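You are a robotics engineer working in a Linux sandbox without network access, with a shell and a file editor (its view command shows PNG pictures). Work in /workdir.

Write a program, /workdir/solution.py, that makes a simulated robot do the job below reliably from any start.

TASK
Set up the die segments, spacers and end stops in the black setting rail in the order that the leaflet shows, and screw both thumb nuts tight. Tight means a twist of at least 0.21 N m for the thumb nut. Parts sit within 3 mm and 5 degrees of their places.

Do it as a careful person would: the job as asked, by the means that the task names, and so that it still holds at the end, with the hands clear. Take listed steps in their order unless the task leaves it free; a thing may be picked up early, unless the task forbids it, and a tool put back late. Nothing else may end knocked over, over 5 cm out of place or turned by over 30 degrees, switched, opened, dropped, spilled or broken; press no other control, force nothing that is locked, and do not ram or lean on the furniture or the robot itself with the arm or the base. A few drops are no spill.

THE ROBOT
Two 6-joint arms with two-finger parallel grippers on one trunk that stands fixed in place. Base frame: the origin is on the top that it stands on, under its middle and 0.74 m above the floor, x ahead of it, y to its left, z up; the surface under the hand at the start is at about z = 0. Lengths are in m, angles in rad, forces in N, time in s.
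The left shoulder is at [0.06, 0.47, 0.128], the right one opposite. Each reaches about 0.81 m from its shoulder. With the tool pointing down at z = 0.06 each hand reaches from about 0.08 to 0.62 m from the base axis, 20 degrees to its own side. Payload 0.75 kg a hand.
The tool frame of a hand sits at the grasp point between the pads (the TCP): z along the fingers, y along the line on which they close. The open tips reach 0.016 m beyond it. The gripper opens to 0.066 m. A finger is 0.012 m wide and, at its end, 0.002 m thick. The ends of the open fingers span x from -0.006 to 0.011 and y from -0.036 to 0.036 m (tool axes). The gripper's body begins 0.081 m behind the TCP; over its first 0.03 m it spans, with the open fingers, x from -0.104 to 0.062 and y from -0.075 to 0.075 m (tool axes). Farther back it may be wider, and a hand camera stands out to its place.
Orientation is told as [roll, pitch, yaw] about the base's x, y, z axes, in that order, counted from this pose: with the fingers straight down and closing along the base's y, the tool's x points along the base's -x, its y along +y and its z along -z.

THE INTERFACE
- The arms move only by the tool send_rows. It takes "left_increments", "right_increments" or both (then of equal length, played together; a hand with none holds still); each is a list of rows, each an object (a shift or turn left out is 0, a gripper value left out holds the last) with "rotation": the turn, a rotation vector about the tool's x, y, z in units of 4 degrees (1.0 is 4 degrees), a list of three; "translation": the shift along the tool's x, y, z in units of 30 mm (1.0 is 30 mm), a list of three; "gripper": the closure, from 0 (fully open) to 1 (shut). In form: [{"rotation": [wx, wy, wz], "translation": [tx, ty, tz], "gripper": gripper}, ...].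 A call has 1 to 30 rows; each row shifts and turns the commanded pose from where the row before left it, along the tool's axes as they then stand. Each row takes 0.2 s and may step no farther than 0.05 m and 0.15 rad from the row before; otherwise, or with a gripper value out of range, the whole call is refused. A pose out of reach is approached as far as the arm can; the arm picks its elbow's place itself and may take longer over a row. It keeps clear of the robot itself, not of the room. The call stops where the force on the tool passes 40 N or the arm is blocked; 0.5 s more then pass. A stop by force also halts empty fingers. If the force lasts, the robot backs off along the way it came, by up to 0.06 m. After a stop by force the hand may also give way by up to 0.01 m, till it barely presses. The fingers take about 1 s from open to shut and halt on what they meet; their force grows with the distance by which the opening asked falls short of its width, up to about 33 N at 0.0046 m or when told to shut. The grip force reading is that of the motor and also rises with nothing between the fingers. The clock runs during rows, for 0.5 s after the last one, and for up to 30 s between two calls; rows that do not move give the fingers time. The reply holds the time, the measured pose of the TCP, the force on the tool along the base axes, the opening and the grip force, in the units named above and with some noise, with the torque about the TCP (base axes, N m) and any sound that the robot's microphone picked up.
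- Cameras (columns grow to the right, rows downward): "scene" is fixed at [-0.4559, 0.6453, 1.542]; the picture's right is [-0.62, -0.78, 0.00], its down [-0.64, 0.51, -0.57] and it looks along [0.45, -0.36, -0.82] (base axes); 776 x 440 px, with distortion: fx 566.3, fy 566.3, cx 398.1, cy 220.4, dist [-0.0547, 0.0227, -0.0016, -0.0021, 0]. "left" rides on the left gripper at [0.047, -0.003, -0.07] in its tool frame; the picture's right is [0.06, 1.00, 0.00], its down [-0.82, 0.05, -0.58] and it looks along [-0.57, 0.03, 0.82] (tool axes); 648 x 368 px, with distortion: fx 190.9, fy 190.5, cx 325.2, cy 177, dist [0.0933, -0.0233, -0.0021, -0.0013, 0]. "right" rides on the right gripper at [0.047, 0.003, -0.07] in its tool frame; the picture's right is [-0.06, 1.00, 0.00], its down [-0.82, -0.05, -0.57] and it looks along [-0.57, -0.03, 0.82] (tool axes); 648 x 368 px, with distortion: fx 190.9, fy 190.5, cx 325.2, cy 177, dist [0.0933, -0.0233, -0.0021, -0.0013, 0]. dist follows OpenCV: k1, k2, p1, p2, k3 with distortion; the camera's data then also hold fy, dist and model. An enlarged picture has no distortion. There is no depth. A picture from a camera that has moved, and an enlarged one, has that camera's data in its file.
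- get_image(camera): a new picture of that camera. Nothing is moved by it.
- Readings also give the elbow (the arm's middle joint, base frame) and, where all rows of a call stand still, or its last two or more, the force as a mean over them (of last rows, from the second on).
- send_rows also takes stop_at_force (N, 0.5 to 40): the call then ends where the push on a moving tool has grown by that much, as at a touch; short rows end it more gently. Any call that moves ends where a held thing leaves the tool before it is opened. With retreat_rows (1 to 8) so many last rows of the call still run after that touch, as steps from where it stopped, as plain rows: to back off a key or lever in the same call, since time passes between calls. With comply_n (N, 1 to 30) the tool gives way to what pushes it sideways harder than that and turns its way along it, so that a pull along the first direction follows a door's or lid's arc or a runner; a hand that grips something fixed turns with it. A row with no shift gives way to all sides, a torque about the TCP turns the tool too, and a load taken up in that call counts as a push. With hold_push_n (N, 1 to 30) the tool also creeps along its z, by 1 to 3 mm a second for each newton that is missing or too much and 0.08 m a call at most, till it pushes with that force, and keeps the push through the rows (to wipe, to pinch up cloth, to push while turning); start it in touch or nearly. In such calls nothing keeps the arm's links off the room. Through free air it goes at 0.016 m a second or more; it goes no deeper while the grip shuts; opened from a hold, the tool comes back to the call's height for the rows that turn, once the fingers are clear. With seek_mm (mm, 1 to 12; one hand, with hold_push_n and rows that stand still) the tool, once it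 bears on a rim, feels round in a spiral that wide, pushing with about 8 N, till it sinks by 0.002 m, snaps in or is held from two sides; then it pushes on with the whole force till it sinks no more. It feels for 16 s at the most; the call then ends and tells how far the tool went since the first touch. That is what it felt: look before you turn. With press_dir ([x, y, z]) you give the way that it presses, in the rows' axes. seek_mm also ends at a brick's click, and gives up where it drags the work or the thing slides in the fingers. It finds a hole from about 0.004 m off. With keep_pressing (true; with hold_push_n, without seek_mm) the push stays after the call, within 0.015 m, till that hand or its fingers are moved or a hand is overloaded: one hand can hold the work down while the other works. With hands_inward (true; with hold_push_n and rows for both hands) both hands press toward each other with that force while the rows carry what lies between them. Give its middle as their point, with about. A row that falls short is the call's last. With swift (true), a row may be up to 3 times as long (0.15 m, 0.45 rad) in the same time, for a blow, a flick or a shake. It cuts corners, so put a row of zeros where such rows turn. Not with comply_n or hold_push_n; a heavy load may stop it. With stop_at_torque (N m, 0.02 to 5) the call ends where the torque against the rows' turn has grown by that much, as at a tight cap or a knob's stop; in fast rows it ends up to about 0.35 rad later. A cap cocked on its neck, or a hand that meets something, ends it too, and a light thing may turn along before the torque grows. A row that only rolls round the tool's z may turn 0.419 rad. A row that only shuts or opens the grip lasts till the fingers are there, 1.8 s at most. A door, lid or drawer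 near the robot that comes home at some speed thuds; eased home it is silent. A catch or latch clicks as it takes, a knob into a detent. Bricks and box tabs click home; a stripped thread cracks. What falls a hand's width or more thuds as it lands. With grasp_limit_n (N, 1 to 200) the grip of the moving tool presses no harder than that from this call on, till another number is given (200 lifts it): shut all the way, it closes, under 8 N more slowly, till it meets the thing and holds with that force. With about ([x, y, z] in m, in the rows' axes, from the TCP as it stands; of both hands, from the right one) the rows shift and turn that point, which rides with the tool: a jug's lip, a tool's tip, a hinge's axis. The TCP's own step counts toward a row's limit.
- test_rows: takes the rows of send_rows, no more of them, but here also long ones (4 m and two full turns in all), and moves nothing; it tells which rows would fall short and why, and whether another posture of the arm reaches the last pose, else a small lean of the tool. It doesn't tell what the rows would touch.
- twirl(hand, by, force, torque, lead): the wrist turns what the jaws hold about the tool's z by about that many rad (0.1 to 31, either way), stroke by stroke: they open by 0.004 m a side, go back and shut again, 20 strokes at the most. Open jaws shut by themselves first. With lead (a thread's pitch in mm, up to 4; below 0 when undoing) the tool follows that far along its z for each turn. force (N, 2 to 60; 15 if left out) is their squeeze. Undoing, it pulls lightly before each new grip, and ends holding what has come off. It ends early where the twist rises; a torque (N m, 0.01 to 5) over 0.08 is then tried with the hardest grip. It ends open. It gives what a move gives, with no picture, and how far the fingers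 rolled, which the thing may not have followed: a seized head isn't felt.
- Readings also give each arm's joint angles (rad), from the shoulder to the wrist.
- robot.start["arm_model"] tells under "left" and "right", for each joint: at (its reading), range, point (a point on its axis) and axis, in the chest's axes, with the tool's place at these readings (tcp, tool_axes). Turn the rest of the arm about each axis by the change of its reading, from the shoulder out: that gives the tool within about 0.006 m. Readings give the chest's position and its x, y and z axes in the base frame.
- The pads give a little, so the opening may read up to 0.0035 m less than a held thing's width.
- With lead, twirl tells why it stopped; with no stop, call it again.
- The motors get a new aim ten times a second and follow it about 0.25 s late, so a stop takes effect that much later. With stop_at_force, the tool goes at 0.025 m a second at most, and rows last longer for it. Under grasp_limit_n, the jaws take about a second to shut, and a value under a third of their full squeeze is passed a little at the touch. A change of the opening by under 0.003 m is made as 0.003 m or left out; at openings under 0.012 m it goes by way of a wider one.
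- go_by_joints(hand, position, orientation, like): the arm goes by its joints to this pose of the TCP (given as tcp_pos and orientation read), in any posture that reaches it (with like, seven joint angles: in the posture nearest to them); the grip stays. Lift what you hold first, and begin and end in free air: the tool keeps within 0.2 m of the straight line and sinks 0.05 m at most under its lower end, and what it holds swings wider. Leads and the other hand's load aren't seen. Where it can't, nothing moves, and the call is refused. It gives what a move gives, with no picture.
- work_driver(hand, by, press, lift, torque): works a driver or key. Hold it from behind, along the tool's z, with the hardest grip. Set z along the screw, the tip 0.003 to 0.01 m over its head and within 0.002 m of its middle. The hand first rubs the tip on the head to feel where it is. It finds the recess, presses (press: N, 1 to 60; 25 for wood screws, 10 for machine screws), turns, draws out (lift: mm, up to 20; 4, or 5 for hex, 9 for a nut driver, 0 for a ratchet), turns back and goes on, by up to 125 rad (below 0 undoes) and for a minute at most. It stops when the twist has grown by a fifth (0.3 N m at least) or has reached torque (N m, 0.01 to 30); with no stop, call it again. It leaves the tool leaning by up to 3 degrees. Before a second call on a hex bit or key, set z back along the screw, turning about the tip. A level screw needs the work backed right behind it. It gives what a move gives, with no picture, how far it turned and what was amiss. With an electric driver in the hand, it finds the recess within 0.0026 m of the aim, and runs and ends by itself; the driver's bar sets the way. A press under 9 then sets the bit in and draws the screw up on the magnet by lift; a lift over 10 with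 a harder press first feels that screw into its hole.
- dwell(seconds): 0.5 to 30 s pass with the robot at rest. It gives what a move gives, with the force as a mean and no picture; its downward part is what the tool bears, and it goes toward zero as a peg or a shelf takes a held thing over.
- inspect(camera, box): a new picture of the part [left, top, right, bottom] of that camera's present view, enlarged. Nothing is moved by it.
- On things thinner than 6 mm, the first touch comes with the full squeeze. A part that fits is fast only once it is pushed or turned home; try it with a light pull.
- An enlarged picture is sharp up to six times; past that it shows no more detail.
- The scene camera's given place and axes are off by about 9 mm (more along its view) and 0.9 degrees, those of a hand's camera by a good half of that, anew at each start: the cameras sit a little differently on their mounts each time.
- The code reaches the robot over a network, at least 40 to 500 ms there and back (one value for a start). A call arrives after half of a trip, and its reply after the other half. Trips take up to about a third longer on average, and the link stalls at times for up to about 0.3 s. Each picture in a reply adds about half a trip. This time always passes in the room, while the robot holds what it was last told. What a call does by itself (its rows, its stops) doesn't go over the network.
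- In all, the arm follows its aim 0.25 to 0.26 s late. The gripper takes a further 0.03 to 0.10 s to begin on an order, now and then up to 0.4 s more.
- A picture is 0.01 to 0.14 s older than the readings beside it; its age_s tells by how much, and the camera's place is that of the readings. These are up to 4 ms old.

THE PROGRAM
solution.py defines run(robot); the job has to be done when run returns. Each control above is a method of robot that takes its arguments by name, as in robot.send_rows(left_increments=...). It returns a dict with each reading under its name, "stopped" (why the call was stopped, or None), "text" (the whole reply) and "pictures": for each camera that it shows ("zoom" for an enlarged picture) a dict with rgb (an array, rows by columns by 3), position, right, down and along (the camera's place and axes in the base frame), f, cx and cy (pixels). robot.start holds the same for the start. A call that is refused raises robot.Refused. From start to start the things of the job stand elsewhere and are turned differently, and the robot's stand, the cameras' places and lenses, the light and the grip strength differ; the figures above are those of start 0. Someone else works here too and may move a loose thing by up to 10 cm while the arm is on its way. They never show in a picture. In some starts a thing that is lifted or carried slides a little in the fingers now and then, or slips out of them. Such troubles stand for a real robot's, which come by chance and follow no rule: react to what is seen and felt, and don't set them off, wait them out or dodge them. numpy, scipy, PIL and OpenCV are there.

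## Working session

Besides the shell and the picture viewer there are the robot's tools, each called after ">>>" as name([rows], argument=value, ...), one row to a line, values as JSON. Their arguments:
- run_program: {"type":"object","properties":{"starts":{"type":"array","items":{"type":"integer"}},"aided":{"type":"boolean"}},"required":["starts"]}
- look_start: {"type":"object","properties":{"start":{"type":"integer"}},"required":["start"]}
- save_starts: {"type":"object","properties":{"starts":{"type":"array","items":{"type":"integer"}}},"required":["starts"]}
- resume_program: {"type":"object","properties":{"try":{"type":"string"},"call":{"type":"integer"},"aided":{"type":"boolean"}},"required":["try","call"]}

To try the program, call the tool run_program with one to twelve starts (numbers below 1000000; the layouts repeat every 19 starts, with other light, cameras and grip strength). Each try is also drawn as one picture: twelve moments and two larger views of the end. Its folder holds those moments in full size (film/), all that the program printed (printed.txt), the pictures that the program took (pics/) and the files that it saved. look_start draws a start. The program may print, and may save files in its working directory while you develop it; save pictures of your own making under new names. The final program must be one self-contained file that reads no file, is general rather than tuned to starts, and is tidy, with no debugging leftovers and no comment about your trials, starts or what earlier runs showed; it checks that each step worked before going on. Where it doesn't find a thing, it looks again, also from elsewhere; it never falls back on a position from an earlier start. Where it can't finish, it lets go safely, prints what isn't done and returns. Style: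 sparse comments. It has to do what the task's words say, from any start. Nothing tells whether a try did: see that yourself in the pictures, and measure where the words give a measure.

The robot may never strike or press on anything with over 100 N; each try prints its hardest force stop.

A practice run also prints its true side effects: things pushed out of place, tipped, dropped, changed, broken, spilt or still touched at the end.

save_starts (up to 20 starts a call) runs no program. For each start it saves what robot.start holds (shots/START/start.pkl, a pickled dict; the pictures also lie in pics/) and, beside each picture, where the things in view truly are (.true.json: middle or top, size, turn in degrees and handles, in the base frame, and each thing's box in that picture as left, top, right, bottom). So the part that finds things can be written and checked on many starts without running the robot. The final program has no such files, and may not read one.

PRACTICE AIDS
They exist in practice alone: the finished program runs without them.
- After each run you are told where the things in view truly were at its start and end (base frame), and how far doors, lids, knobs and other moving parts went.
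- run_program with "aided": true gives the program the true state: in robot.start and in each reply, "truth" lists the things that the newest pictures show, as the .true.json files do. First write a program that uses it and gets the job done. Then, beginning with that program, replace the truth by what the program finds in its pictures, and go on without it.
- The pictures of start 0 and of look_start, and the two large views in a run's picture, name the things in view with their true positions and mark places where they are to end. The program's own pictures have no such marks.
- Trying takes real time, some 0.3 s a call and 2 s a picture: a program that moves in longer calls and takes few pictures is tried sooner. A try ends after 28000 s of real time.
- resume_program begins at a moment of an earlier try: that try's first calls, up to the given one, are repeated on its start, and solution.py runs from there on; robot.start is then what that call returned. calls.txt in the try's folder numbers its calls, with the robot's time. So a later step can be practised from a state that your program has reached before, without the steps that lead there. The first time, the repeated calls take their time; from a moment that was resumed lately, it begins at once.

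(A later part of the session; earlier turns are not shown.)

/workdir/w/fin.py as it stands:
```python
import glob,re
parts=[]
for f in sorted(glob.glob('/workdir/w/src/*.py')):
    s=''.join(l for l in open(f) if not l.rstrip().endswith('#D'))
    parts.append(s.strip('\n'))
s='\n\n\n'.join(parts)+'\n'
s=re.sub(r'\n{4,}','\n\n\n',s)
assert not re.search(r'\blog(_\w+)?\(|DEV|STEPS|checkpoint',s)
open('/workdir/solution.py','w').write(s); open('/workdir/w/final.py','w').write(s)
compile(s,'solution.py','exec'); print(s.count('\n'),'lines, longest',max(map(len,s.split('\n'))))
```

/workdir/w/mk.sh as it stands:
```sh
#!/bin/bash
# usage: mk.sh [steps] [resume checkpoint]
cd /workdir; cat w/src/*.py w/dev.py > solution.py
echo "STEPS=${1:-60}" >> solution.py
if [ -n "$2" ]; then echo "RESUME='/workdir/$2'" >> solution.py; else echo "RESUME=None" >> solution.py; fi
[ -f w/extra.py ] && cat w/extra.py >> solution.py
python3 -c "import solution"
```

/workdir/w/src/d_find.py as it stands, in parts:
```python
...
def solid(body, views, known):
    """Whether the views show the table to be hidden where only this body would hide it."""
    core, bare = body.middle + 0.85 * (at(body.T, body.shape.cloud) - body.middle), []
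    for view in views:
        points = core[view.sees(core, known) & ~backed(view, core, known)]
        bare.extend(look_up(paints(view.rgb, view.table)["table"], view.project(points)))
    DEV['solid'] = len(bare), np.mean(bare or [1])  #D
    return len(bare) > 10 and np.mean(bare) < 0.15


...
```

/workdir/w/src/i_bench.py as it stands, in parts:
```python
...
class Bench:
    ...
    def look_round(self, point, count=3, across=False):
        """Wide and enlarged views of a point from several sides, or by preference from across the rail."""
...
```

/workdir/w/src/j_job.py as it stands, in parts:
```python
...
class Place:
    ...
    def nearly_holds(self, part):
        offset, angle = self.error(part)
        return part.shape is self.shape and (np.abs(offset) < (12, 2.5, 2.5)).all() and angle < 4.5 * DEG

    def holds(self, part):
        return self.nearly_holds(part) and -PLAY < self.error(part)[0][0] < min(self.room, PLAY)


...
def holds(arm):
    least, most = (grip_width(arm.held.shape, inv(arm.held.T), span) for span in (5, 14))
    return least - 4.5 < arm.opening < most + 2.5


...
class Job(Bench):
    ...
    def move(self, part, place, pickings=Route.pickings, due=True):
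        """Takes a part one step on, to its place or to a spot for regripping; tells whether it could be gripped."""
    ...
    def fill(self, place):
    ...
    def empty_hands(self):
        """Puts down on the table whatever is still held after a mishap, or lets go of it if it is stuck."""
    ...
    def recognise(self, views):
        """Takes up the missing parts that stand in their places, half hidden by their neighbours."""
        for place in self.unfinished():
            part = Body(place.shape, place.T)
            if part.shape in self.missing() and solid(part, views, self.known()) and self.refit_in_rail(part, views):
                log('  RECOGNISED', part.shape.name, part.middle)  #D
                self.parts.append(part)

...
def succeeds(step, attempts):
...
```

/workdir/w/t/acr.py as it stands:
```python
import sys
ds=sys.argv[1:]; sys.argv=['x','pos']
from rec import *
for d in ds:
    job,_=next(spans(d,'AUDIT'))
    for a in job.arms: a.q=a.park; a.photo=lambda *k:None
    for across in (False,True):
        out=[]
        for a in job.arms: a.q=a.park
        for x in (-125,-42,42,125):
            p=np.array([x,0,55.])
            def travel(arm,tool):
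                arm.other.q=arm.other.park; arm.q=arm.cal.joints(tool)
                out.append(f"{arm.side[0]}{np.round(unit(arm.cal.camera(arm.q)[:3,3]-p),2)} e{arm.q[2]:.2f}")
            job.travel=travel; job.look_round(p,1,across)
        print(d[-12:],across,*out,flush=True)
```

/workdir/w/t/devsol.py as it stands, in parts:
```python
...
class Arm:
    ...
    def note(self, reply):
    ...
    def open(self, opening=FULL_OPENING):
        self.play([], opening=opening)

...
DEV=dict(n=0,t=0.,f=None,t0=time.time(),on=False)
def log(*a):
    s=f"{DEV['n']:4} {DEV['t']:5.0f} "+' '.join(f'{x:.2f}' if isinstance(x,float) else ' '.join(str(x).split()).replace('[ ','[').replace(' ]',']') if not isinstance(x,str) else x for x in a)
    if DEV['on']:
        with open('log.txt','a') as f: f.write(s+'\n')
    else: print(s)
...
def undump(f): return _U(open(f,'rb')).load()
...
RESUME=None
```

```bash
cd /workdir; sed -i 's/body.middle + 0.85 \* (at(body.T, body.shape.cloud)/body.middle + 0.95 * (at(body.T, body.shape.cloud)/' w/src/d_find.py
cat > w/extra_rec.py <<'E'
def run(robot):
    DEV.update(robot=robot,on=True); cv2.setNumThreads(1)
    try:
        job=undump(RESUME); DEV['n']=int(RESUME[-7:-3])
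        for a in job.arms: a.note(robot.start)
        def probe(tag,place):
            views=job.look_round(np.r_[place.T[:2,3],30],6); keep=list(job.parts)
            for k in (6,12):
                job.parts=[p for p in keep if not (p.shape is place.shape and not any(o.holds(p) for o in job.places if o is not place))]
                n=len(job.parts); job.recognise(views[:k]); log('TRY',tag,place.shape.name,k,DEV['solid'],len(job.parts)>n)
            job.parts=keep
        for i in (9,5,10): probe('present',job.places[i])
        place=job.places[9]; part=next(filter(place.holds,job.parts))
        job.move(part,place,due=False)
        probe('absent',place)
        log('WORK'); job.places[-1].tight=False
        try: job.fill(place)
        except Failed as e: log('TROUBLE',e); job.empty_hands()
        job.parts=[p for p in job.parts if not place.nearly_holds(p)]
        succeeds(job.work,1)
    except Exception:
        log(traceback.format_exc())
    print('\n'*3000)
E
cp w/extra_rec.py w/extra.py; w/mk.sh 3 runs/063_start544/c0626.pk; rm w/extra.py
cd w/t; export OMP_NUM_THREADS=1 OPENBLAS_NUM_THREADS=1; sed -i "s/job,_=next(spans(d,'AUDIT'))/job=undump(sorted(glob.glob(d+'\/c0*.pk'))[-1])/" acr.py; R=/workdir/runs; timeout 100 python3 acr.py $R/043_start305 $R/037_start39 $R/046_start320 $R/063_start544
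```

```text
043_start305 False l[-0.  -0.4  0.9] e1.39 l[-0.2 -0.3  0.9] e1.06 l[-0.6 -0.3  0.7] e1.44 r[-0.  -0.4  0.9] e1.63
043_start305 True l[-0.  -0.4  0.9] e1.39 l[-0.  -0.4  0.9] e0.94 l[-0.  -0.4  0.9] e1.01 r[-0.  -0.7  0.7] e2.08
/037_start39 False l[-0.  -0.4  0.9] e1.40 l[-0.2 -0.3  0.9] e1.05 l[-0.6 -0.3  0.7] e1.41 r[ 0.2 -0.3  0.9] e1.62
/037_start39 True l[-0.  -0.4  0.9] e1.40 l[-0.  -0.4  0.9] e0.95 l[-0.  -0.4  0.9] e1.05 r[ 0.3 -0.6  0.7] e2.16
046_start320 False l[-0.  -0.4  0.9] e1.49 l[-0.  -0.4  0.9] e1.08 l[-0.2 -0.3  0.9] e0.92 r[0.4 0.  0.9] e1.60
046_start320 True l[-0.  -0.4  0.9] e1.49 l[-0.  -0.4  0.9] e1.08 l[-0.2 -0.3  0.9] e0.92 r[ 0.2 -0.3  0.9] e1.99
063_start544 False l[-0.  -0.4  0.9] e1.19 l[-0.2 -0.3  0.9] e1.03 r[0.4 0.  0.9] e1.07 r[ 0.3 -0.2  0.9] e1.55
063_start544 True l[-0.  -0.4  0.9] e1.19 l[-0.  -0.4  0.9] e1.02 r[ 0.2 -0.3  0.9] e1.73 r[-0.  -0.4  0.9] e1.46
```

>>> resume_program(try="063_start544", call=626, aided=true)

```text
start 544: the program ran to its end; ended at 1285 s after 207 calls; force stops 0; side effects: none; picture: runs/082_start544/film.png
truly, at the start (base frame, m): end stop middle [0.317, 0.412, 0.047], turned -90.0 degrees; long yellow die segment middle [0.379, 0.508, 0.031], turned 148.0 degrees; short yellow die segment middle [0.317, 0.349, 0.044], turned -90.0 degrees; middle yellow die segment middle [0.272, -0.025, 0.031], turned -137.0 degrees; spacer block middle [0.237, 0.36, 0.022], turned -120.0 degrees; middle blue die segment middle [0.429, -0.063, 0.031], turned 93.0 degrees; long blue die segment middle [0.263, 0.089, 0.012], turned 90.0 degrees; short blue die segment middle [0.402, 0.371, 0.044], turned -90.0 degrees; spacer block middle [0.263, -0.172, 0.01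], turned 73.0 degrees; short green die segment middle [0.318, -0.408, 0.044], turned -90.0 degrees; middle green die segment middle [0.267, -0.226, 0.031], turned 45.0 degrees; long green die segment middle [0.183, -0.014, 0.031], turned 127.0 degrees; end stop middle [0.318, -0.472, 0.047], turned -90.0 degrees; thumb nut middle [0.192, -0.139, 0.009], turned -111.0 degrees; thumb nut middle [0.261, -0.127, 0.009], turned -24.0 degrees; longest yellow die segment middle [0.402, 0.302, 0.044], turned -90.0 degrees
truly, at the end (base frame, m): end stop middle [0.36, 0.129, 0.047], turned -90.0 degrees; long yellow die segment middle [0.36, 0.091, 0.044], turned 90.0 degrees; short yellow die segment middle [0.36, 0.064, 0.044], turned -90.0 degrees; middle yellow die segment middle [0.36, 0.044, 0.044], turned -90.0 degrees; spacer block middle [0.36, 0.021, 0.035], turned 90.0 degrees; middle blue die segment middle [0.36, -0.002, 0.044], turned 90.0 degrees; long blue die segment middle [0.36, -0.034, 0.044], turned 90.0 degrees; short blue die segment middle [0.36, -0.062, 0.044], turned -90.0 degrees; spacer block middle [0.36, -0.079, 0.035], turned -90.0 degrees; short green die segment middle [0.36, -0.097, 0.044], turned -90.0 degrees; middle green die segment middle [0.36, -0.117, 0.044], turned 90.0 degrees; long green die segment middle [0.36, -0.151, 0.044], turned -90.0 degrees; end stop middle [0.361, -0.189, 0.047], turned -90.0 degrees; thumb nut middle [0.192, -0.139, 0.009], turned -111.0 degrees; thumb nut middle [0.36, 0.13, 0.083], turned -28.0 degrees; longest blue die segment middle [0.403, -0.337, 0.044], turned -90.0 degrees
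```

```bash
cd /workdir; cp w/final_079.py solution.py; grep -E "TRY|PLACED|RECOG|Error|Failed|TROUBLE|WORK|AUDIT|stock|FILL|refit spacer" runs/082*/log.txt | cut -c1-200 | head -70
```

```text
 646   926     refit spacer n 140 sup 0.68 moved [-1.3 -0.1 -0.2] [0.4 0.1 0.1] at [49.3 -0.1 34.2]
 646   926   RECOGNISED spacer [49.3 -0.1 34.2]
 646   926 TRY present spacer 6 (16, 0.0) True
 646   926     refit spacer n 293 sup 0.65 moved [-1.3 -0. -0.2] [0.6 -0.7 0.2] at [49.3 -0. 34.2]
 646   926   RECOGNISED spacer [49.3 -0. 34.2]
 646   926 TRY present spacer 12 (32, 0.0) True
 662   957     refit spacer n 156 sup 0.75 moved [-0.6 -0. -0.3] [0.1 -0.4 0.] at [-51.2 -0. 34.1]
 662   957   RECOGNISED spacer [-51.2 -0. 34.1]
 662   957 TRY present spacer 6 (14, 0.0) True
 662   957     refit spacer n 282 sup 0.69 moved [-0.6 0. 0.] [0.7 -0.2 0.4] at [-51.2 0. 34.4]
 662   957   RECOGNISED spacer [-51.2 0. 34.4]
 662   957 TRY present spacer 12 (24, 0.041666666666666664) True
 681   990   RECOGNISED green 15 mm die segment [67.1 0.1 43.2]
 681   990 TRY present green 15 mm die segment 6 (54, 0.0) True
 681   990   RECOGNISED green 15 mm die segment [67.2 0.2 43.2]
 681   990 TRY present green 15 mm die segment 12 (162, 0.0) True
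 686  1002     refit spacer n 47 sup 0.73 moved [0.5 0. 0.6] [-0. 0. -0.3] at [50.4 -0.1 34.9]
 692  1009     refit spacer n 44 sup 0.85 moved [0.3 -0. 0.5] [-0.1 0.2 -0.1] at [50.9 -0.1 35.5]
 692  1009   PLACED spacer [0.2 -0. 0.5]
 713  1047     refit spacer n 112 sup 0.75 moved [-1.2 -0.3 -0.4] [-0.5 0.1 0.] at [49.4 -0.3 34.]
 713  1047   RECOGNISED spacer [49.4 -0.3 34.]
 713  1047 TRY absent spacer 6 (12, 0.0) True
 713  1047     refit spacer n 269 sup 0.73 moved [-1. -0.1 -0.3] [0.1 -1. 0.] at [49.6 -0.1 34.1]
 713  1047   RECOGNISED spacer [49.6 -0.1 34.1]
 713  1047 TRY absent spacer 12 (22, 0.09090909090909091) True
 713  1047 WORK
 713  1047 FILL spacer [50.6 0. 13.] from [50.9 -0.1 35.5] up [-0. 0. 1.]
 718  1055     refit spacer n 44 sup 0.82 moved [-0. -0.2 0.] [0. 0. 0.3] at [50.8 -0.3 35.5]
 727  1065     refit spacer n 45 sup 0.79 moved [0.2 0.2 -0.2] [-0.1 0.1 -0.2] at [50.8 -0.1 35.3]
 727  1065   PLACED spacer [0.1 0.2 -0.2]
 748  1102   stock 17 missing ['spacer'] strangers [(array([-106.2, 144.1, 56.9]), 36.000139122935835), (array([-178.5, 38.4, 40.2]), 43.639297971926815), (array([-31.2, 129.8, 36.7]), 30.414484655167
 759  1128   stock 17 missing ['spacer'] strangers [(array([-124.4, 146.3, 46.8]), 32.170458782362175)]
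 768  1146   stock 17 missing ['spacer'] strangers [(array([-125.2, 146.1, 46.5]), 55.40343670860475), (array([-228.7, -2.3, 25.8]), 50.682444753115696)]
 777  1164   stock 17 missing ['spacer'] strangers [(array([-125.2, 146.1, 46.5]), 55.40343670860475), (array([-330.4, -3.1, 31.7]), 57.1442783055515), (array([-42.7, 136.3, 31.5]), 32.93986655940637)
 786  1186   stock 17 missing ['spacer'] strangers [(array([-336.6, 5.8, 33.2]), 68.74038609596636), (array([-293. , 5.1, 35.2]), 51.04552559311269), (array([-125.7, 146. , 46.2]), 49.2589193562314)]
 796  1221   stock 17 missing ['spacer'] strangers [(array([-343.4, 9.3, 34.2]), 67.6589011838473), (array([-125.7, 146. , 46.2]), 49.2589193562314), (array([230.9, 40.6, 26.6]), 31.73412587264916)]
 796  1221     refit spacer n 296 sup 0.62 moved [-1.2 -0.1 -0.3] [0.5 -0.1 0.2] at [49.4 -0.1 34.1]
 796  1221   RECOGNISED spacer [49.4 -0.1 34.1]
 809  1253     refit spacer n 105 sup 0.79 moved [-0.1 0. -0.2] [-0. 1.5 0.2] at [-51.1 -0.3 33.3]
 809  1253     refit spacer n 117 sup 0.67 moved [0.2 -0.1 0.4] [-0.3 -0.2 -0.2] at [49.6 -0.2 34.5]
 809  1253   AUDIT [1.1 0.3 0.9 0.1 0. -0.5 0.3 -0.1 -0.7 -1. -1.1 -1.8 -0.5 282.4 -50.2]
 809  1253 FILL end stop [159.8 0. 20.] from [442.2 -42.3 47.2] up [-0. -0. 1.]
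 833  1284   PLACED end stop [-1.1 0.4 0.2]
 833  1284 TROUBLE steps
```

```bash
cd /workdir; sed -i 's/return len(bare) > 10 and np.mean(bare) < 0.15/return len(bare) > 5 and np.mean(bare) < 0.25/' w/src/d_find.py
python3 - <<'E'
s=open('/workdir/w/extra_rec.py').read()
s=s.replace("        for i in (9,5,10): probe('present',job.places[i])\n","").replace("job.move(part,place,due=False)","log('TRY moved',job.move(part,job.places[5],due=False))")
a=s.index("        log('WORK')"); b=s.index("    except Exception")
open('/workdir/w/extra.py','w').write(s[:a]+s[b:])
E
w/mk.sh 3 runs/063_start544/c0626.pk; rm w/extra.py
```

```text
(no output)
```

>>> resume_program(try="063_start544", call=626, aided=true)

```text
start 544: the program ran to its end; ended at 963 s after 42 calls; force stops 0; side effects: none; picture: runs/083_start544/film.png
truly, at the start (base frame, m): end stop middle [0.317, 0.412, 0.047], turned -90.0 degrees; long yellow die segment middle [0.379, 0.508, 0.031], turned 148.0 degrees; short yellow die segment middle [0.317, 0.349, 0.044], turned -90.0 degrees; middle yellow die segment middle [0.272, -0.025, 0.031], turned -137.0 degrees; spacer block middle [0.237, 0.36, 0.022], turned -120.0 degrees; middle blue die segment middle [0.429, -0.063, 0.031], turned 93.0 degrees; long blue die segment middle [0.263, 0.089, 0.012], turned 90.0 degrees; short blue die segment middle [0.402, 0.371, 0.044], turned -90.0 degrees; spacer block middle [0.263, -0.172, 0.01], turned 73.0 degrees; short green die segment middle [0.318, -0.408, 0.044], turned -90.0 degrees; middle green die segment middle [0.267, -0.226, 0.031], turned 45.0 degrees; long green die segment middle [0.183, -0.014, 0.031], turned 127.0 degrees; end stop middle [0.318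, -0.472, 0.047], turned -90.0 degrees; thumb nut middle [0.192, -0.139, 0.009], turned -111.0 degrees; thumb nut middle [0.261, -0.127, 0.009], turned -24.0 degrees; longest yellow die segment middle [0.402, 0.302, 0.044], turned -90.0 degrees
truly, at the end (base frame, m): end stop middle [0.36, 0.129, 0.047], turned -90.0 degrees; long yellow die segment middle [0.36, 0.091, 0.044], turned 90.0 degrees; short yellow die segment middle [0.36, 0.064, 0.044], turned -90.0 degrees; middle yellow die segment middle [0.36, 0.044, 0.044], turned -90.0 degrees; spacer block middle [0.36, 0.021, 0.035], turned 90.0 degrees; middle blue die segment middle [0.36, -0.002, 0.044], turned 90.0 degrees; long blue die segment middle [0.36, -0.034, 0.044], turned 90.0 degrees; short blue die segment middle [0.36, -0.062, 0.044], turned -90.0 degrees; spacer block middle [0.178, 0.004, 0.022], turned -90.0 degrees; short green die segment middle [0.36, -0.098, 0.044], turned -90.0 degrees; middle green die segment middle [0.36, -0.118, 0.044], turned 90.0 degrees; long green die segment middle [0.36, -0.151, 0.044], turned -90.0 degrees; end stop middle [0.318, -0.472, 0.047], turned -90.0 degrees; thumb nut middle [0.192, -0.139, 0.009], turned -111.0 degrees; thumb nut middle [0.36, 0.13, 0.083], turned -28.0 degrees; leaflet middle [0.587, -0.064, 0.133], turned -88.0 degrees
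```

```bash
cd /workdir; grep -E "TRY|PLACED|RECOG|Error|Failed|TROUBLE|refit spacer" runs/083*/log.txt | cut -c1-200 | head; w/mk.sh 60; cp solution.py w/t/devsol.py; python3 w/fin.py; cp solution.py w/final_084.py; rm -rf w/src_084; cp -r w/src w/src_084; diff w/final_079.py solution.py
cd w/t; export OMP_NUM_THREADS=1 OPENBLAS_NUM_THREADS=1; R=/workdir/runs; sed -i 's/^mode=/Place.room=np.inf\nmode=/' rec.py
timeout 100 python3 rec.py neg $R/035_start20 $R/035_start21 $R/035_start25 $R/035_start27 > n1.txt & timeout 100 python3 rec.py neg $R/035_start28 $R/035_start30 $R/060_start540 $R/046_start320 $R/046_start308 $R/043_start307 > n2.txt; wait; cat n1.txt n2.txt | wc; grep -hE "FALSE|solid|Error" n1.txt n2.txt
```

```text
 631   905     refit spacer n 53 sup 0.89 moved [0.5 0.1 -0.2] [-0. 0. -0.4] at [50.5 0. 34.1]
 647   924     refit spacer n 158 sup 0.82 moved [0. -0.3 0.2] [-0.1 -0.4 -0.1] at [-33.5 -181.9 21.6]
 647   924 TRY moved True
 668   963 TRY absent spacer 6 (12, 1.0) False
 668   963 TRY absent spacer 12 (22, 1.0) False
2107 lines, longest 120
571a572,580
> def solid(body, views, known):
>     """Whether the views show the table to be hidden where only this body would hide it."""
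>     core, bare = body.middle + 0.95 * (at(body.T, body.shape.cloud) - body.middle), []
>     for view in views:
>         points = core[view.sees(core, known) & ~backed(view, core, known)]
>         bare.extend(look_up(paints(view.rgb, view.table)["table"], view.project(points)))
>     return len(bare) > 5 and np.mean(bare) < 0.25
> 
> 
1547,1548c1556,1557
<     def look_round(self, point, count=3):
<         """Wide and enlarged views of a point from several sides."""
---
>     def look_round(self, point, count=3, across=False):
>         """Wide and enlarged views of a point from several sides, or by preference from across the rail."""
1549a1559,1560
>         for cost, _, directions in options.values():
>             cost += 4 * across * directions[:, 0] ** 2
2008,2009c2019,2033
<     def look_again(self):
<         self.search(self.look_round(np.r_[self.scene[:2], 30]))
---
>     def refit_in_rail(self, part, views):
>         together_or_singly = [views[1::2]] + [[view] for view in views[1::2]]
>         return any(self.refit(part, some, (2, 1, 1, 0.03, 0.03, 0.03)) for some in together_or_singly)
> 
>     def recognise(self, views):
>         """Takes up the missing parts that stand in their places, half hidden by their neighbours."""
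>         for place in self.unfinished():
>             part = Body(place.shape, place.T)
>             if part.shape in self.missing() and solid(part, views, self.known()) and self.refit_in_rail(part, views):
>                 self.parts.append(part)
> 
>     def look_again(self, sides=3):
>         views = self.look_round(np.r_[self.scene[:2], 30], sides)
>         self.search(views)
>         self.recognise(views)
2011c2035
<             self.search(self.survey())
---
>             self.search(self.survey(), sides)
2015,2016c2039
<         views = [view for x in (-125, -42, 42, 125) for view in self.look_round(np.array([x, 0, 55.0]), 1)]
<         together_or_singly = [views[1::2]] + [[view] for view in views[1::2]]
---
>         views = [view for x in (-125, -42, 42, 125) for view in self.look_round(np.array([x, 0, 55.0]), 1, True)]
2018c2041
<             if not any(self.refit(part, some, (2, 1, 1, 0.03, 0.03, 0.03)) for some in together_or_singly):
---
>             if not self.refit_in_rail(part, views):
2051c2074,2075
<                     self.search(self.survey(), 6)
---
>                     self.scene = due[0].T[:3, 3]
>                     self.look_again(6)
     50     500    2528
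/035_start20 408 1.0 1.0 1.0 1.0 1.0 0.9 1.0 0.9 green 15 mm die segment(6, 0.16666666666666666)solid 0.7 1.0 1.0 1.0
/035_start25 362 1.0 1.0 1.0 1.0 1.0 1.0 1.0 thumb nut(10, 0.0)solid
/035_start30 325 1.0 1.0 1.0 1.0 1.0 1.0 1.0 1.0 1.0 1.0 thumb nut(25, 0.0)solid
046_start308 434 1.0 1.0 1.0 1.0 1.0 thumb nut(6, 0.16666666666666666)solid
```

>>> run_program(starts=[609,603,604,605,606,596])

```text
start 609: the program ran to its end; ended at 1140 s after 731 calls; force stops 0; side effects: none; picture: runs/084_start609/film.png
truly, at the start (base frame, m): end stop middle [0.267, 0.412, 0.047], turned -90.0 degrees; long yellow die segment middle [0.211, 0.398, 0.031], turned 29.0 degrees; short yellow die segment middle [0.267, 0.349, 0.044], turned -90.0 degrees; middle yellow die segment middle [0.265, 0.496, 0.031], turned 149.0 degrees; spacer block middle [0.222, 0.236, 0.022], turned 170.0 degrees; middle blue die segment middle [0.186, 0.003, 0.031], turned -140.0 degrees; long blue die segment middle [0.166, 0.294, 0.031], turned 131.0 degrees; short blue die segment middle [0.352, 0.371, 0.044], turned -90.0 degrees; spacer block middle [0.197, -0.24, 0.022], turned 53.0 degrees; short green die segment middle [0.268, -0.408, 0.044], turned -90.0 degrees; middle green die segment middle [0.191, -0.422, 0.031], turned -85.0 degrees; long green die segment middle [0.391, -0.194, 0.031], turned -168.0 degrees; end stop middle [0.268, -0.472, 0.047], turned -90.0 degrees; thumb nut middle [0.169, -0.129, 0.009], turned -138.0 degrees; thumb nut middle [0.253, -0.029, 0.009], turned 178.0 degrees; longest yellow die segment middle [0.352, 0.302, 0.044], turned -90.0 degrees
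truly, at the end (base frame, m): end stop middle [0.31, 0.129, 0.047], turned 90.0 degrees; long yellow die segment middle [0.31, 0.091, 0.044], turned -90.0 degrees; short yellow die segment middle [0.31, 0.063, 0.044], turned 90.0 degrees; middle yellow die segment middle [0.31, 0.043, 0.044], turned 90.0 degrees; spacer block middle [0.31, 0.021, 0.035], turned -90.0 degrees; middle blue die segment middle [0.31, -0.002, 0.044], turned 90.0 degrees; long blue die segment middle [0.31, -0.035, 0.044], turned 90.0 degrees; short blue die segment middle [0.31, -0.063, 0.044], turned 90.0 degrees; spacer block middle [0.31, -0.081, 0.035], turned 90.0 degrees; short green die segment middle [0.31, -0.098, 0.044], turned -90.0 degrees; middle green die segment middle [0.31, -0.118, 0.044], turned 90.0 degrees; long green die segment middle [0.31, -0.151, 0.044], turned -90.0 degrees; end stop middle [0.31, -0.19, 0.047], turned -90.0 degrees; thumb nut middle [0.31, -0.19, 0.083], turned 172.0 degrees; thumb nut middle [0.31, 0.13, 0.083], turned 122.0 degrees; longest green die segment middle [0.353, -0.46, 0.044], turned -90.0 degrees
The thumb nut holds a twist of 0.37 N m.
The thumb nut holds a twist of 0.40 N m.
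All parts are in their places and both thumb nuts are tight.

start 603: the program ran to its end; ended at 981 s after 687 calls; force stops 0; side effects: none; picture: runs/084_start603/film.png
truly, at the start (base frame, m): end stop middle [0.267, 0.462, 0.047], turned -90.0 degrees; long yellow die segment middle [0.422, 0.04, 0.031], turned -178.0 degrees; short yellow die segment middle [0.267, 0.399, 0.044], turned -90.0 degrees; middle yellow die segment middle [0.423, 0.327, 0.031], turned -90.0 degrees; spacer block middle [0.165, 0.359, 0.022], turned -87.0 degrees; middle blue die segment middle [0.177, -0.123, 0.031], turned 159.0 degrees; long blue die segment middle [0.401, 0.163, 0.031], turned -16.0 degrees; short blue die segment middle [0.352, 0.421, 0.044], turned -90.0 degrees; spacer block middle [0.365, -0.174, 0.01], turned -123.0 degrees; short green die segment middle [0.268, -0.358, 0.044], turned -90.0 degrees; middle green die segment middle [0.163, -0.071, 0.031], turned -30.0 degrees; long green die segment middle [0.136, 0.06, 0.031], turned -15.0 degrees; end stop middle [0.268, -0.422, 0.047], turned -90.0 degrees; thumb nut middle [0.181, 0.158, 0.009], turned 127.0 degrees; thumb nut middle [0.239, -0.039, 0.009], turned -58.0 degrees; longest yellow die segment middle [0.352, 0.352, 0.044], turned -90.0 degrees
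truly, at the end (base frame, m): end stop middle [0.31, 0.18, 0.047], turned -90.0 degrees; long yellow die segment middle [0.31, 0.14, 0.044], turned -90.0 degrees; short yellow die segment middle [0.31, 0.113, 0.044], turned -90.0 degrees; middle yellow die segment middle [0.31, 0.093, 0.044], turned -90.0 degrees; spacer block middle [0.31, 0.07, 0.035], turned -90.0 degrees; middle blue die segment middle [0.31, 0.048, 0.044], turned 90.0 degrees; long blue die segment middle [0.31, 0.015, 0.044], turned -90.0 degrees; short blue die segment middle [0.31, -0.012, 0.044], turned -90.0 degrees; spacer block middle [0.31, -0.03, 0.035], turned 90.0 degrees; short green die segment middle [0.31, -0.047, 0.044], turned 90.0 degrees; middle green die segment middle [0.31, -0.069, 0.044], turned 90.0 degrees; long green die segment middle [0.31, -0.101, 0.044], turned 90.0 degrees; end stop middle [0.31, -0.14, 0.047], turned 90.0 degrees; thumb nut middle [0.31, 0.18, 0.083], turned 140.0 degrees; thumb nut middle [0.31, -0.14, 0.083], turned -8.0 degrees; longest green die segment middle [0.353, -0.41, 0.044], turned -90.0 degrees
The thumb nut holds a twist of 0.39 N m.
The thumb nut holds a twist of 0.38 N m.
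All parts are in their places and both thumb nuts are tight.

start 604: the program ran to its end; ended at 1352 s after 746 calls; force stops 0; side effects: none; picture: runs/084_start604/film.png
truly, at the start (base frame, m): end stop middle [0.317, 0.412, 0.047], turned -90.0 degrees; long yellow die segment middle [0.211, 0.332, 0.031], turned 144.0 degrees; short yellow die segment middle [0.317, 0.349, 0.044], turned -90.0 degrees; middle yellow die segment middle [0.261, 0.413, 0.031], turned 156.0 degrees; spacer block middle [0.359, 0.316, 0.028], turned -133.0 degrees; middle blue die segment middle [0.324, -0.559, 0.031], turned 82.0 degrees; long blue die segment middle [0.262, 0.09, 0.031], turned -78.0 degrees; short blue die segment middle [0.402, 0.371, 0.044], turned -90.0 degrees; spacer block middle [0.362, -0.412, 0.028], turned 150.0 degrees; short green die segment middle [0.318, -0.408, 0.044], turned -90.0 degrees; middle green die segment middle [0.455, -0.436, 0.031], turned 82.0 degrees; long green die segment middle [0.265, -0.147, 0.031], turned -153.0 degrees; end stop middle [0.318, -0.472, 0.047], turned -90.0 degrees; thumb nut middle [0.437, -0.039, 0.009], turned -151.0 degrees; thumb nut middle [0.099, -0.106, 0.009], turned 145.0 degrees; longest blue die segment middle [0.403, -0.337, 0.044], turned -90.0 degrees
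truly, at the end (base frame, m): end stop middle [0.36, 0.129, 0.047], turned -90.0 degrees; long yellow die segment middle [0.36, 0.091, 0.044], turned 90.0 degrees; short yellow die segment middle [0.36, 0.064, 0.044], turned 90.0 degrees; middle yellow die segment middle [0.36, 0.044, 0.044], turned 90.0 degrees; spacer block middle [0.36, 0.021, 0.035], turned -90.0 degrees; middle blue die segment middle [0.36, -0.001, 0.044], turned 90.0 degrees; long blue die segment middle [0.36, -0.035, 0.044], turned -90.0 degrees; short blue die segment middle [0.36, -0.062, 0.044], turned -90.0 degrees; spacer block middle [0.36, -0.08, 0.035], turned -90.0 degrees; short green die segment middle [0.36, -0.097, 0.044], turned -90.0 degrees; middle green die segment middle [0.36, -0.117, 0.044], turned -90.0 degrees; long green die segment middle [0.36, -0.151, 0.044], turned 90.0 degrees; end stop middle [0.36, -0.19, 0.047], turned 90.0 degrees; thumb nut middle [0.36, 0.13, 0.083], turned 50.0 degrees; thumb nut middle [0.36, -0.19, 0.083], turned 123.0 degrees; longest green die segment middle [0.403, -0.46, 0.044], turned -90.0 degrees
Looking again: the thumb nut is not where it was
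The thumb nut holds a twist of 0.43 N m.
The thumb nut holds a twist of 0.42 N m.
All parts are in their places and both thumb nuts are tight.

start 605: the program ran to its end; ended at 1226 s after 775 calls; force stops 0; side effects: none; picture: runs/084_start605/film.png
truly, at the start (base frame, m): end stop middle [0.218, 0.412, 0.047], turned -90.0 degrees; long yellow die segment middle [0.381, 0.385, 0.031], turned 124.0 degrees; short yellow die segment middle [0.217, 0.349, 0.044], turned -90.0 degrees; middle yellow die segment middle [0.33, 0.151, 0.031], turned -87.0 degrees; spacer block middle [0.263, 0.488, 0.022], turned 12.0 degrees; middle blue die segment middle [0.372, -0.199, 0.031], turned 25.0 degrees; long blue die segment middle [0.368, 0.07, 0.031], turned -18.0 degrees; short blue die segment middle [0.302, 0.371, 0.044], turned -90.0 degrees; short green die segment middle [0.218, -0.408, 0.044], turned -90.0 degrees; middle green die segment middle [0.145, -0.468, 0.054], turned 100.0 degrees; long green die segment middle [0.384, -0.136, 0.031], turned 2.0 degrees; end stop middle [0.218, -0.472, 0.047], turned -90.0 degrees; thumb nut middle [0.142, 0.001, 0.009], turned -5.0 degrees; thumb nut middle [0.201, -0.563, 0.009], turned 150.0 degrees; longest green die segment middle [0.303, -0.46, 0.044], turned -90.0 degrees; longest blue die segment middle [0.303, -0.337, 0.044], turned -90.0 degrees
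truly, at the end (base frame, m): end stop middle [0.26, 0.13, 0.047], turned -90.0 degrees; long yellow die segment middle [0.26, 0.091, 0.044], turned 90.0 degrees; short yellow die segment middle [0.26, 0.063, 0.044], turned -90.0 degrees; middle yellow die segment middle [0.26, 0.043, 0.044], turned -90.0 degrees; spacer block middle [0.26, 0.021, 0.035], turned 90.0 degrees; middle blue die segment middle [0.26, -0.002, 0.044], turned 90.0 degrees; long blue die segment middle [0.26, -0.035, 0.044], turned -90.0 degrees; short blue die segment middle [0.26, -0.062, 0.044], turned -90.0 degrees; spacer block middle [0.26, -0.08, 0.035], turned -90.0 degrees; short green die segment middle [0.26, -0.097, 0.044], turned 90.0 degrees; middle green die segment middle [0.26, -0.117, 0.044], turned 90.0 degrees; long green die segment middle [0.26, -0.152, 0.044], turned -90.0 degrees; end stop middle [0.26, -0.191, 0.047], turned -90.0 degrees; thumb nut middle [0.26, 0.13, 0.083], turned -27.0 degrees; thumb nut middle [0.26, -0.19, 0.083], turned 91.0 degrees; longest green die segment middle [0.303, -0.46, 0.044], turned -90.0 degrees
The thumb nut holds a twist of 0.40 N m.
Looking again: the right arm: stopped in row 5 (right hand): the held thing left the tool; the commanded pose is now the measured one
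Looking again: the green 25 mm die segment cannot be reached
Looking again: the right arm: stopped in row 7 (right hand): the held thing left the tool; the commanded pose is now the measured one
The thumb nut holds a twist of 0.47 N m.
All parts are in their places and both thumb nuts are tight.

start 606: the program ran to its end; ended at 974 s after 702 calls; force stops 0; side effects: none; picture: runs/084_start606/film.png
truly, at the start (base frame, m): end stop middle [0.318, 0.412, 0.047], turned -90.0 degrees; long yellow die segment middle [0.469, 0.182, 0.031], turned 10.0 degrees; short yellow die segment middle [0.317, 0.349, 0.044], turned -90.0 degrees; middle yellow die segment middle [0.22, 0.075, 0.031], turned 55.0 degrees; spacer block middle [0.417, 0.517, 0.022], turned -93.0 degrees; middle blue die segment middle [0.29, -0.015, 0.031], turned 36.0 degrees; long blue die segment middle [0.256, 0.454, 0.031], turned -166.0 degrees; short blue die segment middle [0.403, 0.371, 0.044], turned -90.0 degrees; spacer block middle [0.26, -0.11, 0.01], turned 37.0 degrees; short green die segment middle [0.317, -0.408, 0.044], turned -90.0 degrees; middle green die segment middle [0.39, -0.541, 0.031], turned 72.0 degrees; long green die segment middle [0.267, -0.547, 0.031], turned -24.0 degrees; end stop middle [0.318, -0.472, 0.047], turned -90.0 degrees; thumb nut middle [0.436, 0.093, 0.009], turned -138.0 degrees; thumb nut middle [0.469, -0.22, 0.009], turned 84.0 degrees; longest blue die segment middle [0.403, -0.337, 0.044], turned -90.0 degrees
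truly, at the end (base frame, m): end stop middle [0.36, 0.129, 0.047], turned -90.0 degrees; long yellow die segment middle [0.36, 0.091, 0.044], turned -90.0 degrees; short yellow die segment middle [0.36, 0.064, 0.044], turned -90.0 degrees; middle yellow die segment middle [0.36, 0.043, 0.044], turned 90.0 degrees; spacer block middle [0.36, 0.02, 0.035], turned -90.0 degrees; middle blue die segment middle [0.36, -0.003, 0.044], turned 90.0 degrees; long blue die segment middle [0.36, -0.035, 0.044], turned -90.0 degrees; short blue die segment middle [0.36, -0.063, 0.044], turned -90.0 degrees; spacer block middle [0.36, -0.08, 0.035], turned -90.0 degrees; short green die segment middle [0.36, -0.098, 0.044], turned 90.0 degrees; middle green die segment middle [0.36, -0.118, 0.044], turned -90.0 degrees; long green die segment middle [0.36, -0.151, 0.044], turned -90.0 degrees; end stop middle [0.36, -0.189, 0.047], turned 90.0 degrees; thumb nut middle [0.36, 0.13, 0.083], turned -157.0 degrees; thumb nut middle [0.36, -0.19, 0.083], turned 92.0 degrees; longest green die segment middle [0.403, -0.46, 0.044], turned -90.0 degrees
The thumb nut holds a twist of 0.43 N m.
The thumb nut holds a twist of 0.45 N m.
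All parts are in their places and both thumb nuts are tight.

start 596: the program ran to its end; ended at 1100 s after 683 calls; force stops 0; side effects: none; picture: runs/084_start596/film.png
truly, at the start (base frame, m): end stop middle [0.318, 0.412, 0.047], turned -90.0 degrees; long yellow die segment middle [0.173, 0.169, 0.031], turned -94.0 degrees; short yellow die segment middle [0.317, 0.349, 0.044], turned -90.0 degrees; middle yellow die segment middle [0.28, 0.477, 0.031], turned -81.0 degrees; spacer block middle [0.476, 0.408, 0.022], turned 40.0 degrees; middle blue die segment middle [0.194, -0.108, 0.031], turned -177.0 degrees; long blue die segment middle [0.472, 0.028, 0.031], turned -179.0 degrees; short blue die segment middle [0.402, 0.371, 0.044], turned -90.0 degrees; spacer block middle [0.276, -0.232, 0.022], turned 97.0 degrees; short green die segment middle [0.317, -0.408, 0.044], turned -90.0 degrees; middle green die segment middle [0.195, -0.16, 0.031], turned 104.0 degrees; long green die segment middle [0.477, -0.107, 0.031], turned -51.0 degrees; end stop middle [0.318, -0.472, 0.047], turned -90.0 degrees; thumb nut middle [0.472, -0.042, 0.009], turned 33.0 degrees; thumb nut middle [0.285, 0.008, 0.009], turned -27.0 degrees; longest yellow die segment middle [0.402, 0.302, 0.044], turned -90.0 degrees
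truly, at the end (base frame, m): end stop middle [0.36, 0.13, 0.047], turned -90.0 degrees; long yellow die segment middle [0.36, 0.091, 0.044], turned -90.0 degrees; spacer block middle [0.36, 0.021, 0.035], turned 90.0 degrees; middle blue die segment middle [0.36, -0.001, 0.044], turned 90.0 degrees; long blue die segment middle [0.36, -0.034, 0.044], turned 90.0 degrees; short blue die segment middle [0.36, -0.064, 0.044], turned 90.0 degrees; spacer block middle [0.36, -0.081, 0.035], turned 90.0 degrees; short green die segment middle [0.36, -0.099, 0.044], turned -90.0 degrees; middle green die segment middle [0.36, -0.119, 0.044], turned -90.0 degrees; long green die segment middle [0.36, -0.151, 0.044], turned -90.0 degrees; end stop middle [0.36, -0.19, 0.047], turned -90.0 degrees; thumb nut middle [0.36, -0.19, 0.083], turned 167.0 degrees; thumb nut middle [0.36, 0.13, 0.083], turned -106.0 degrees; longest green die segment middle [0.403, -0.46, 0.044], turned -90.0 degrees; longest blue die segment middle [0.403, -0.337, 0.044], turned -90.0 degrees; longest yellow die segment middle [0.402, 0.302, 0.044], turned -90.0 degrees
The thumb nut holds a twist of 0.44 N m.
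The thumb nut holds a twist of 0.38 N m.
All parts are in their places and both thumb nuts are tight.
```

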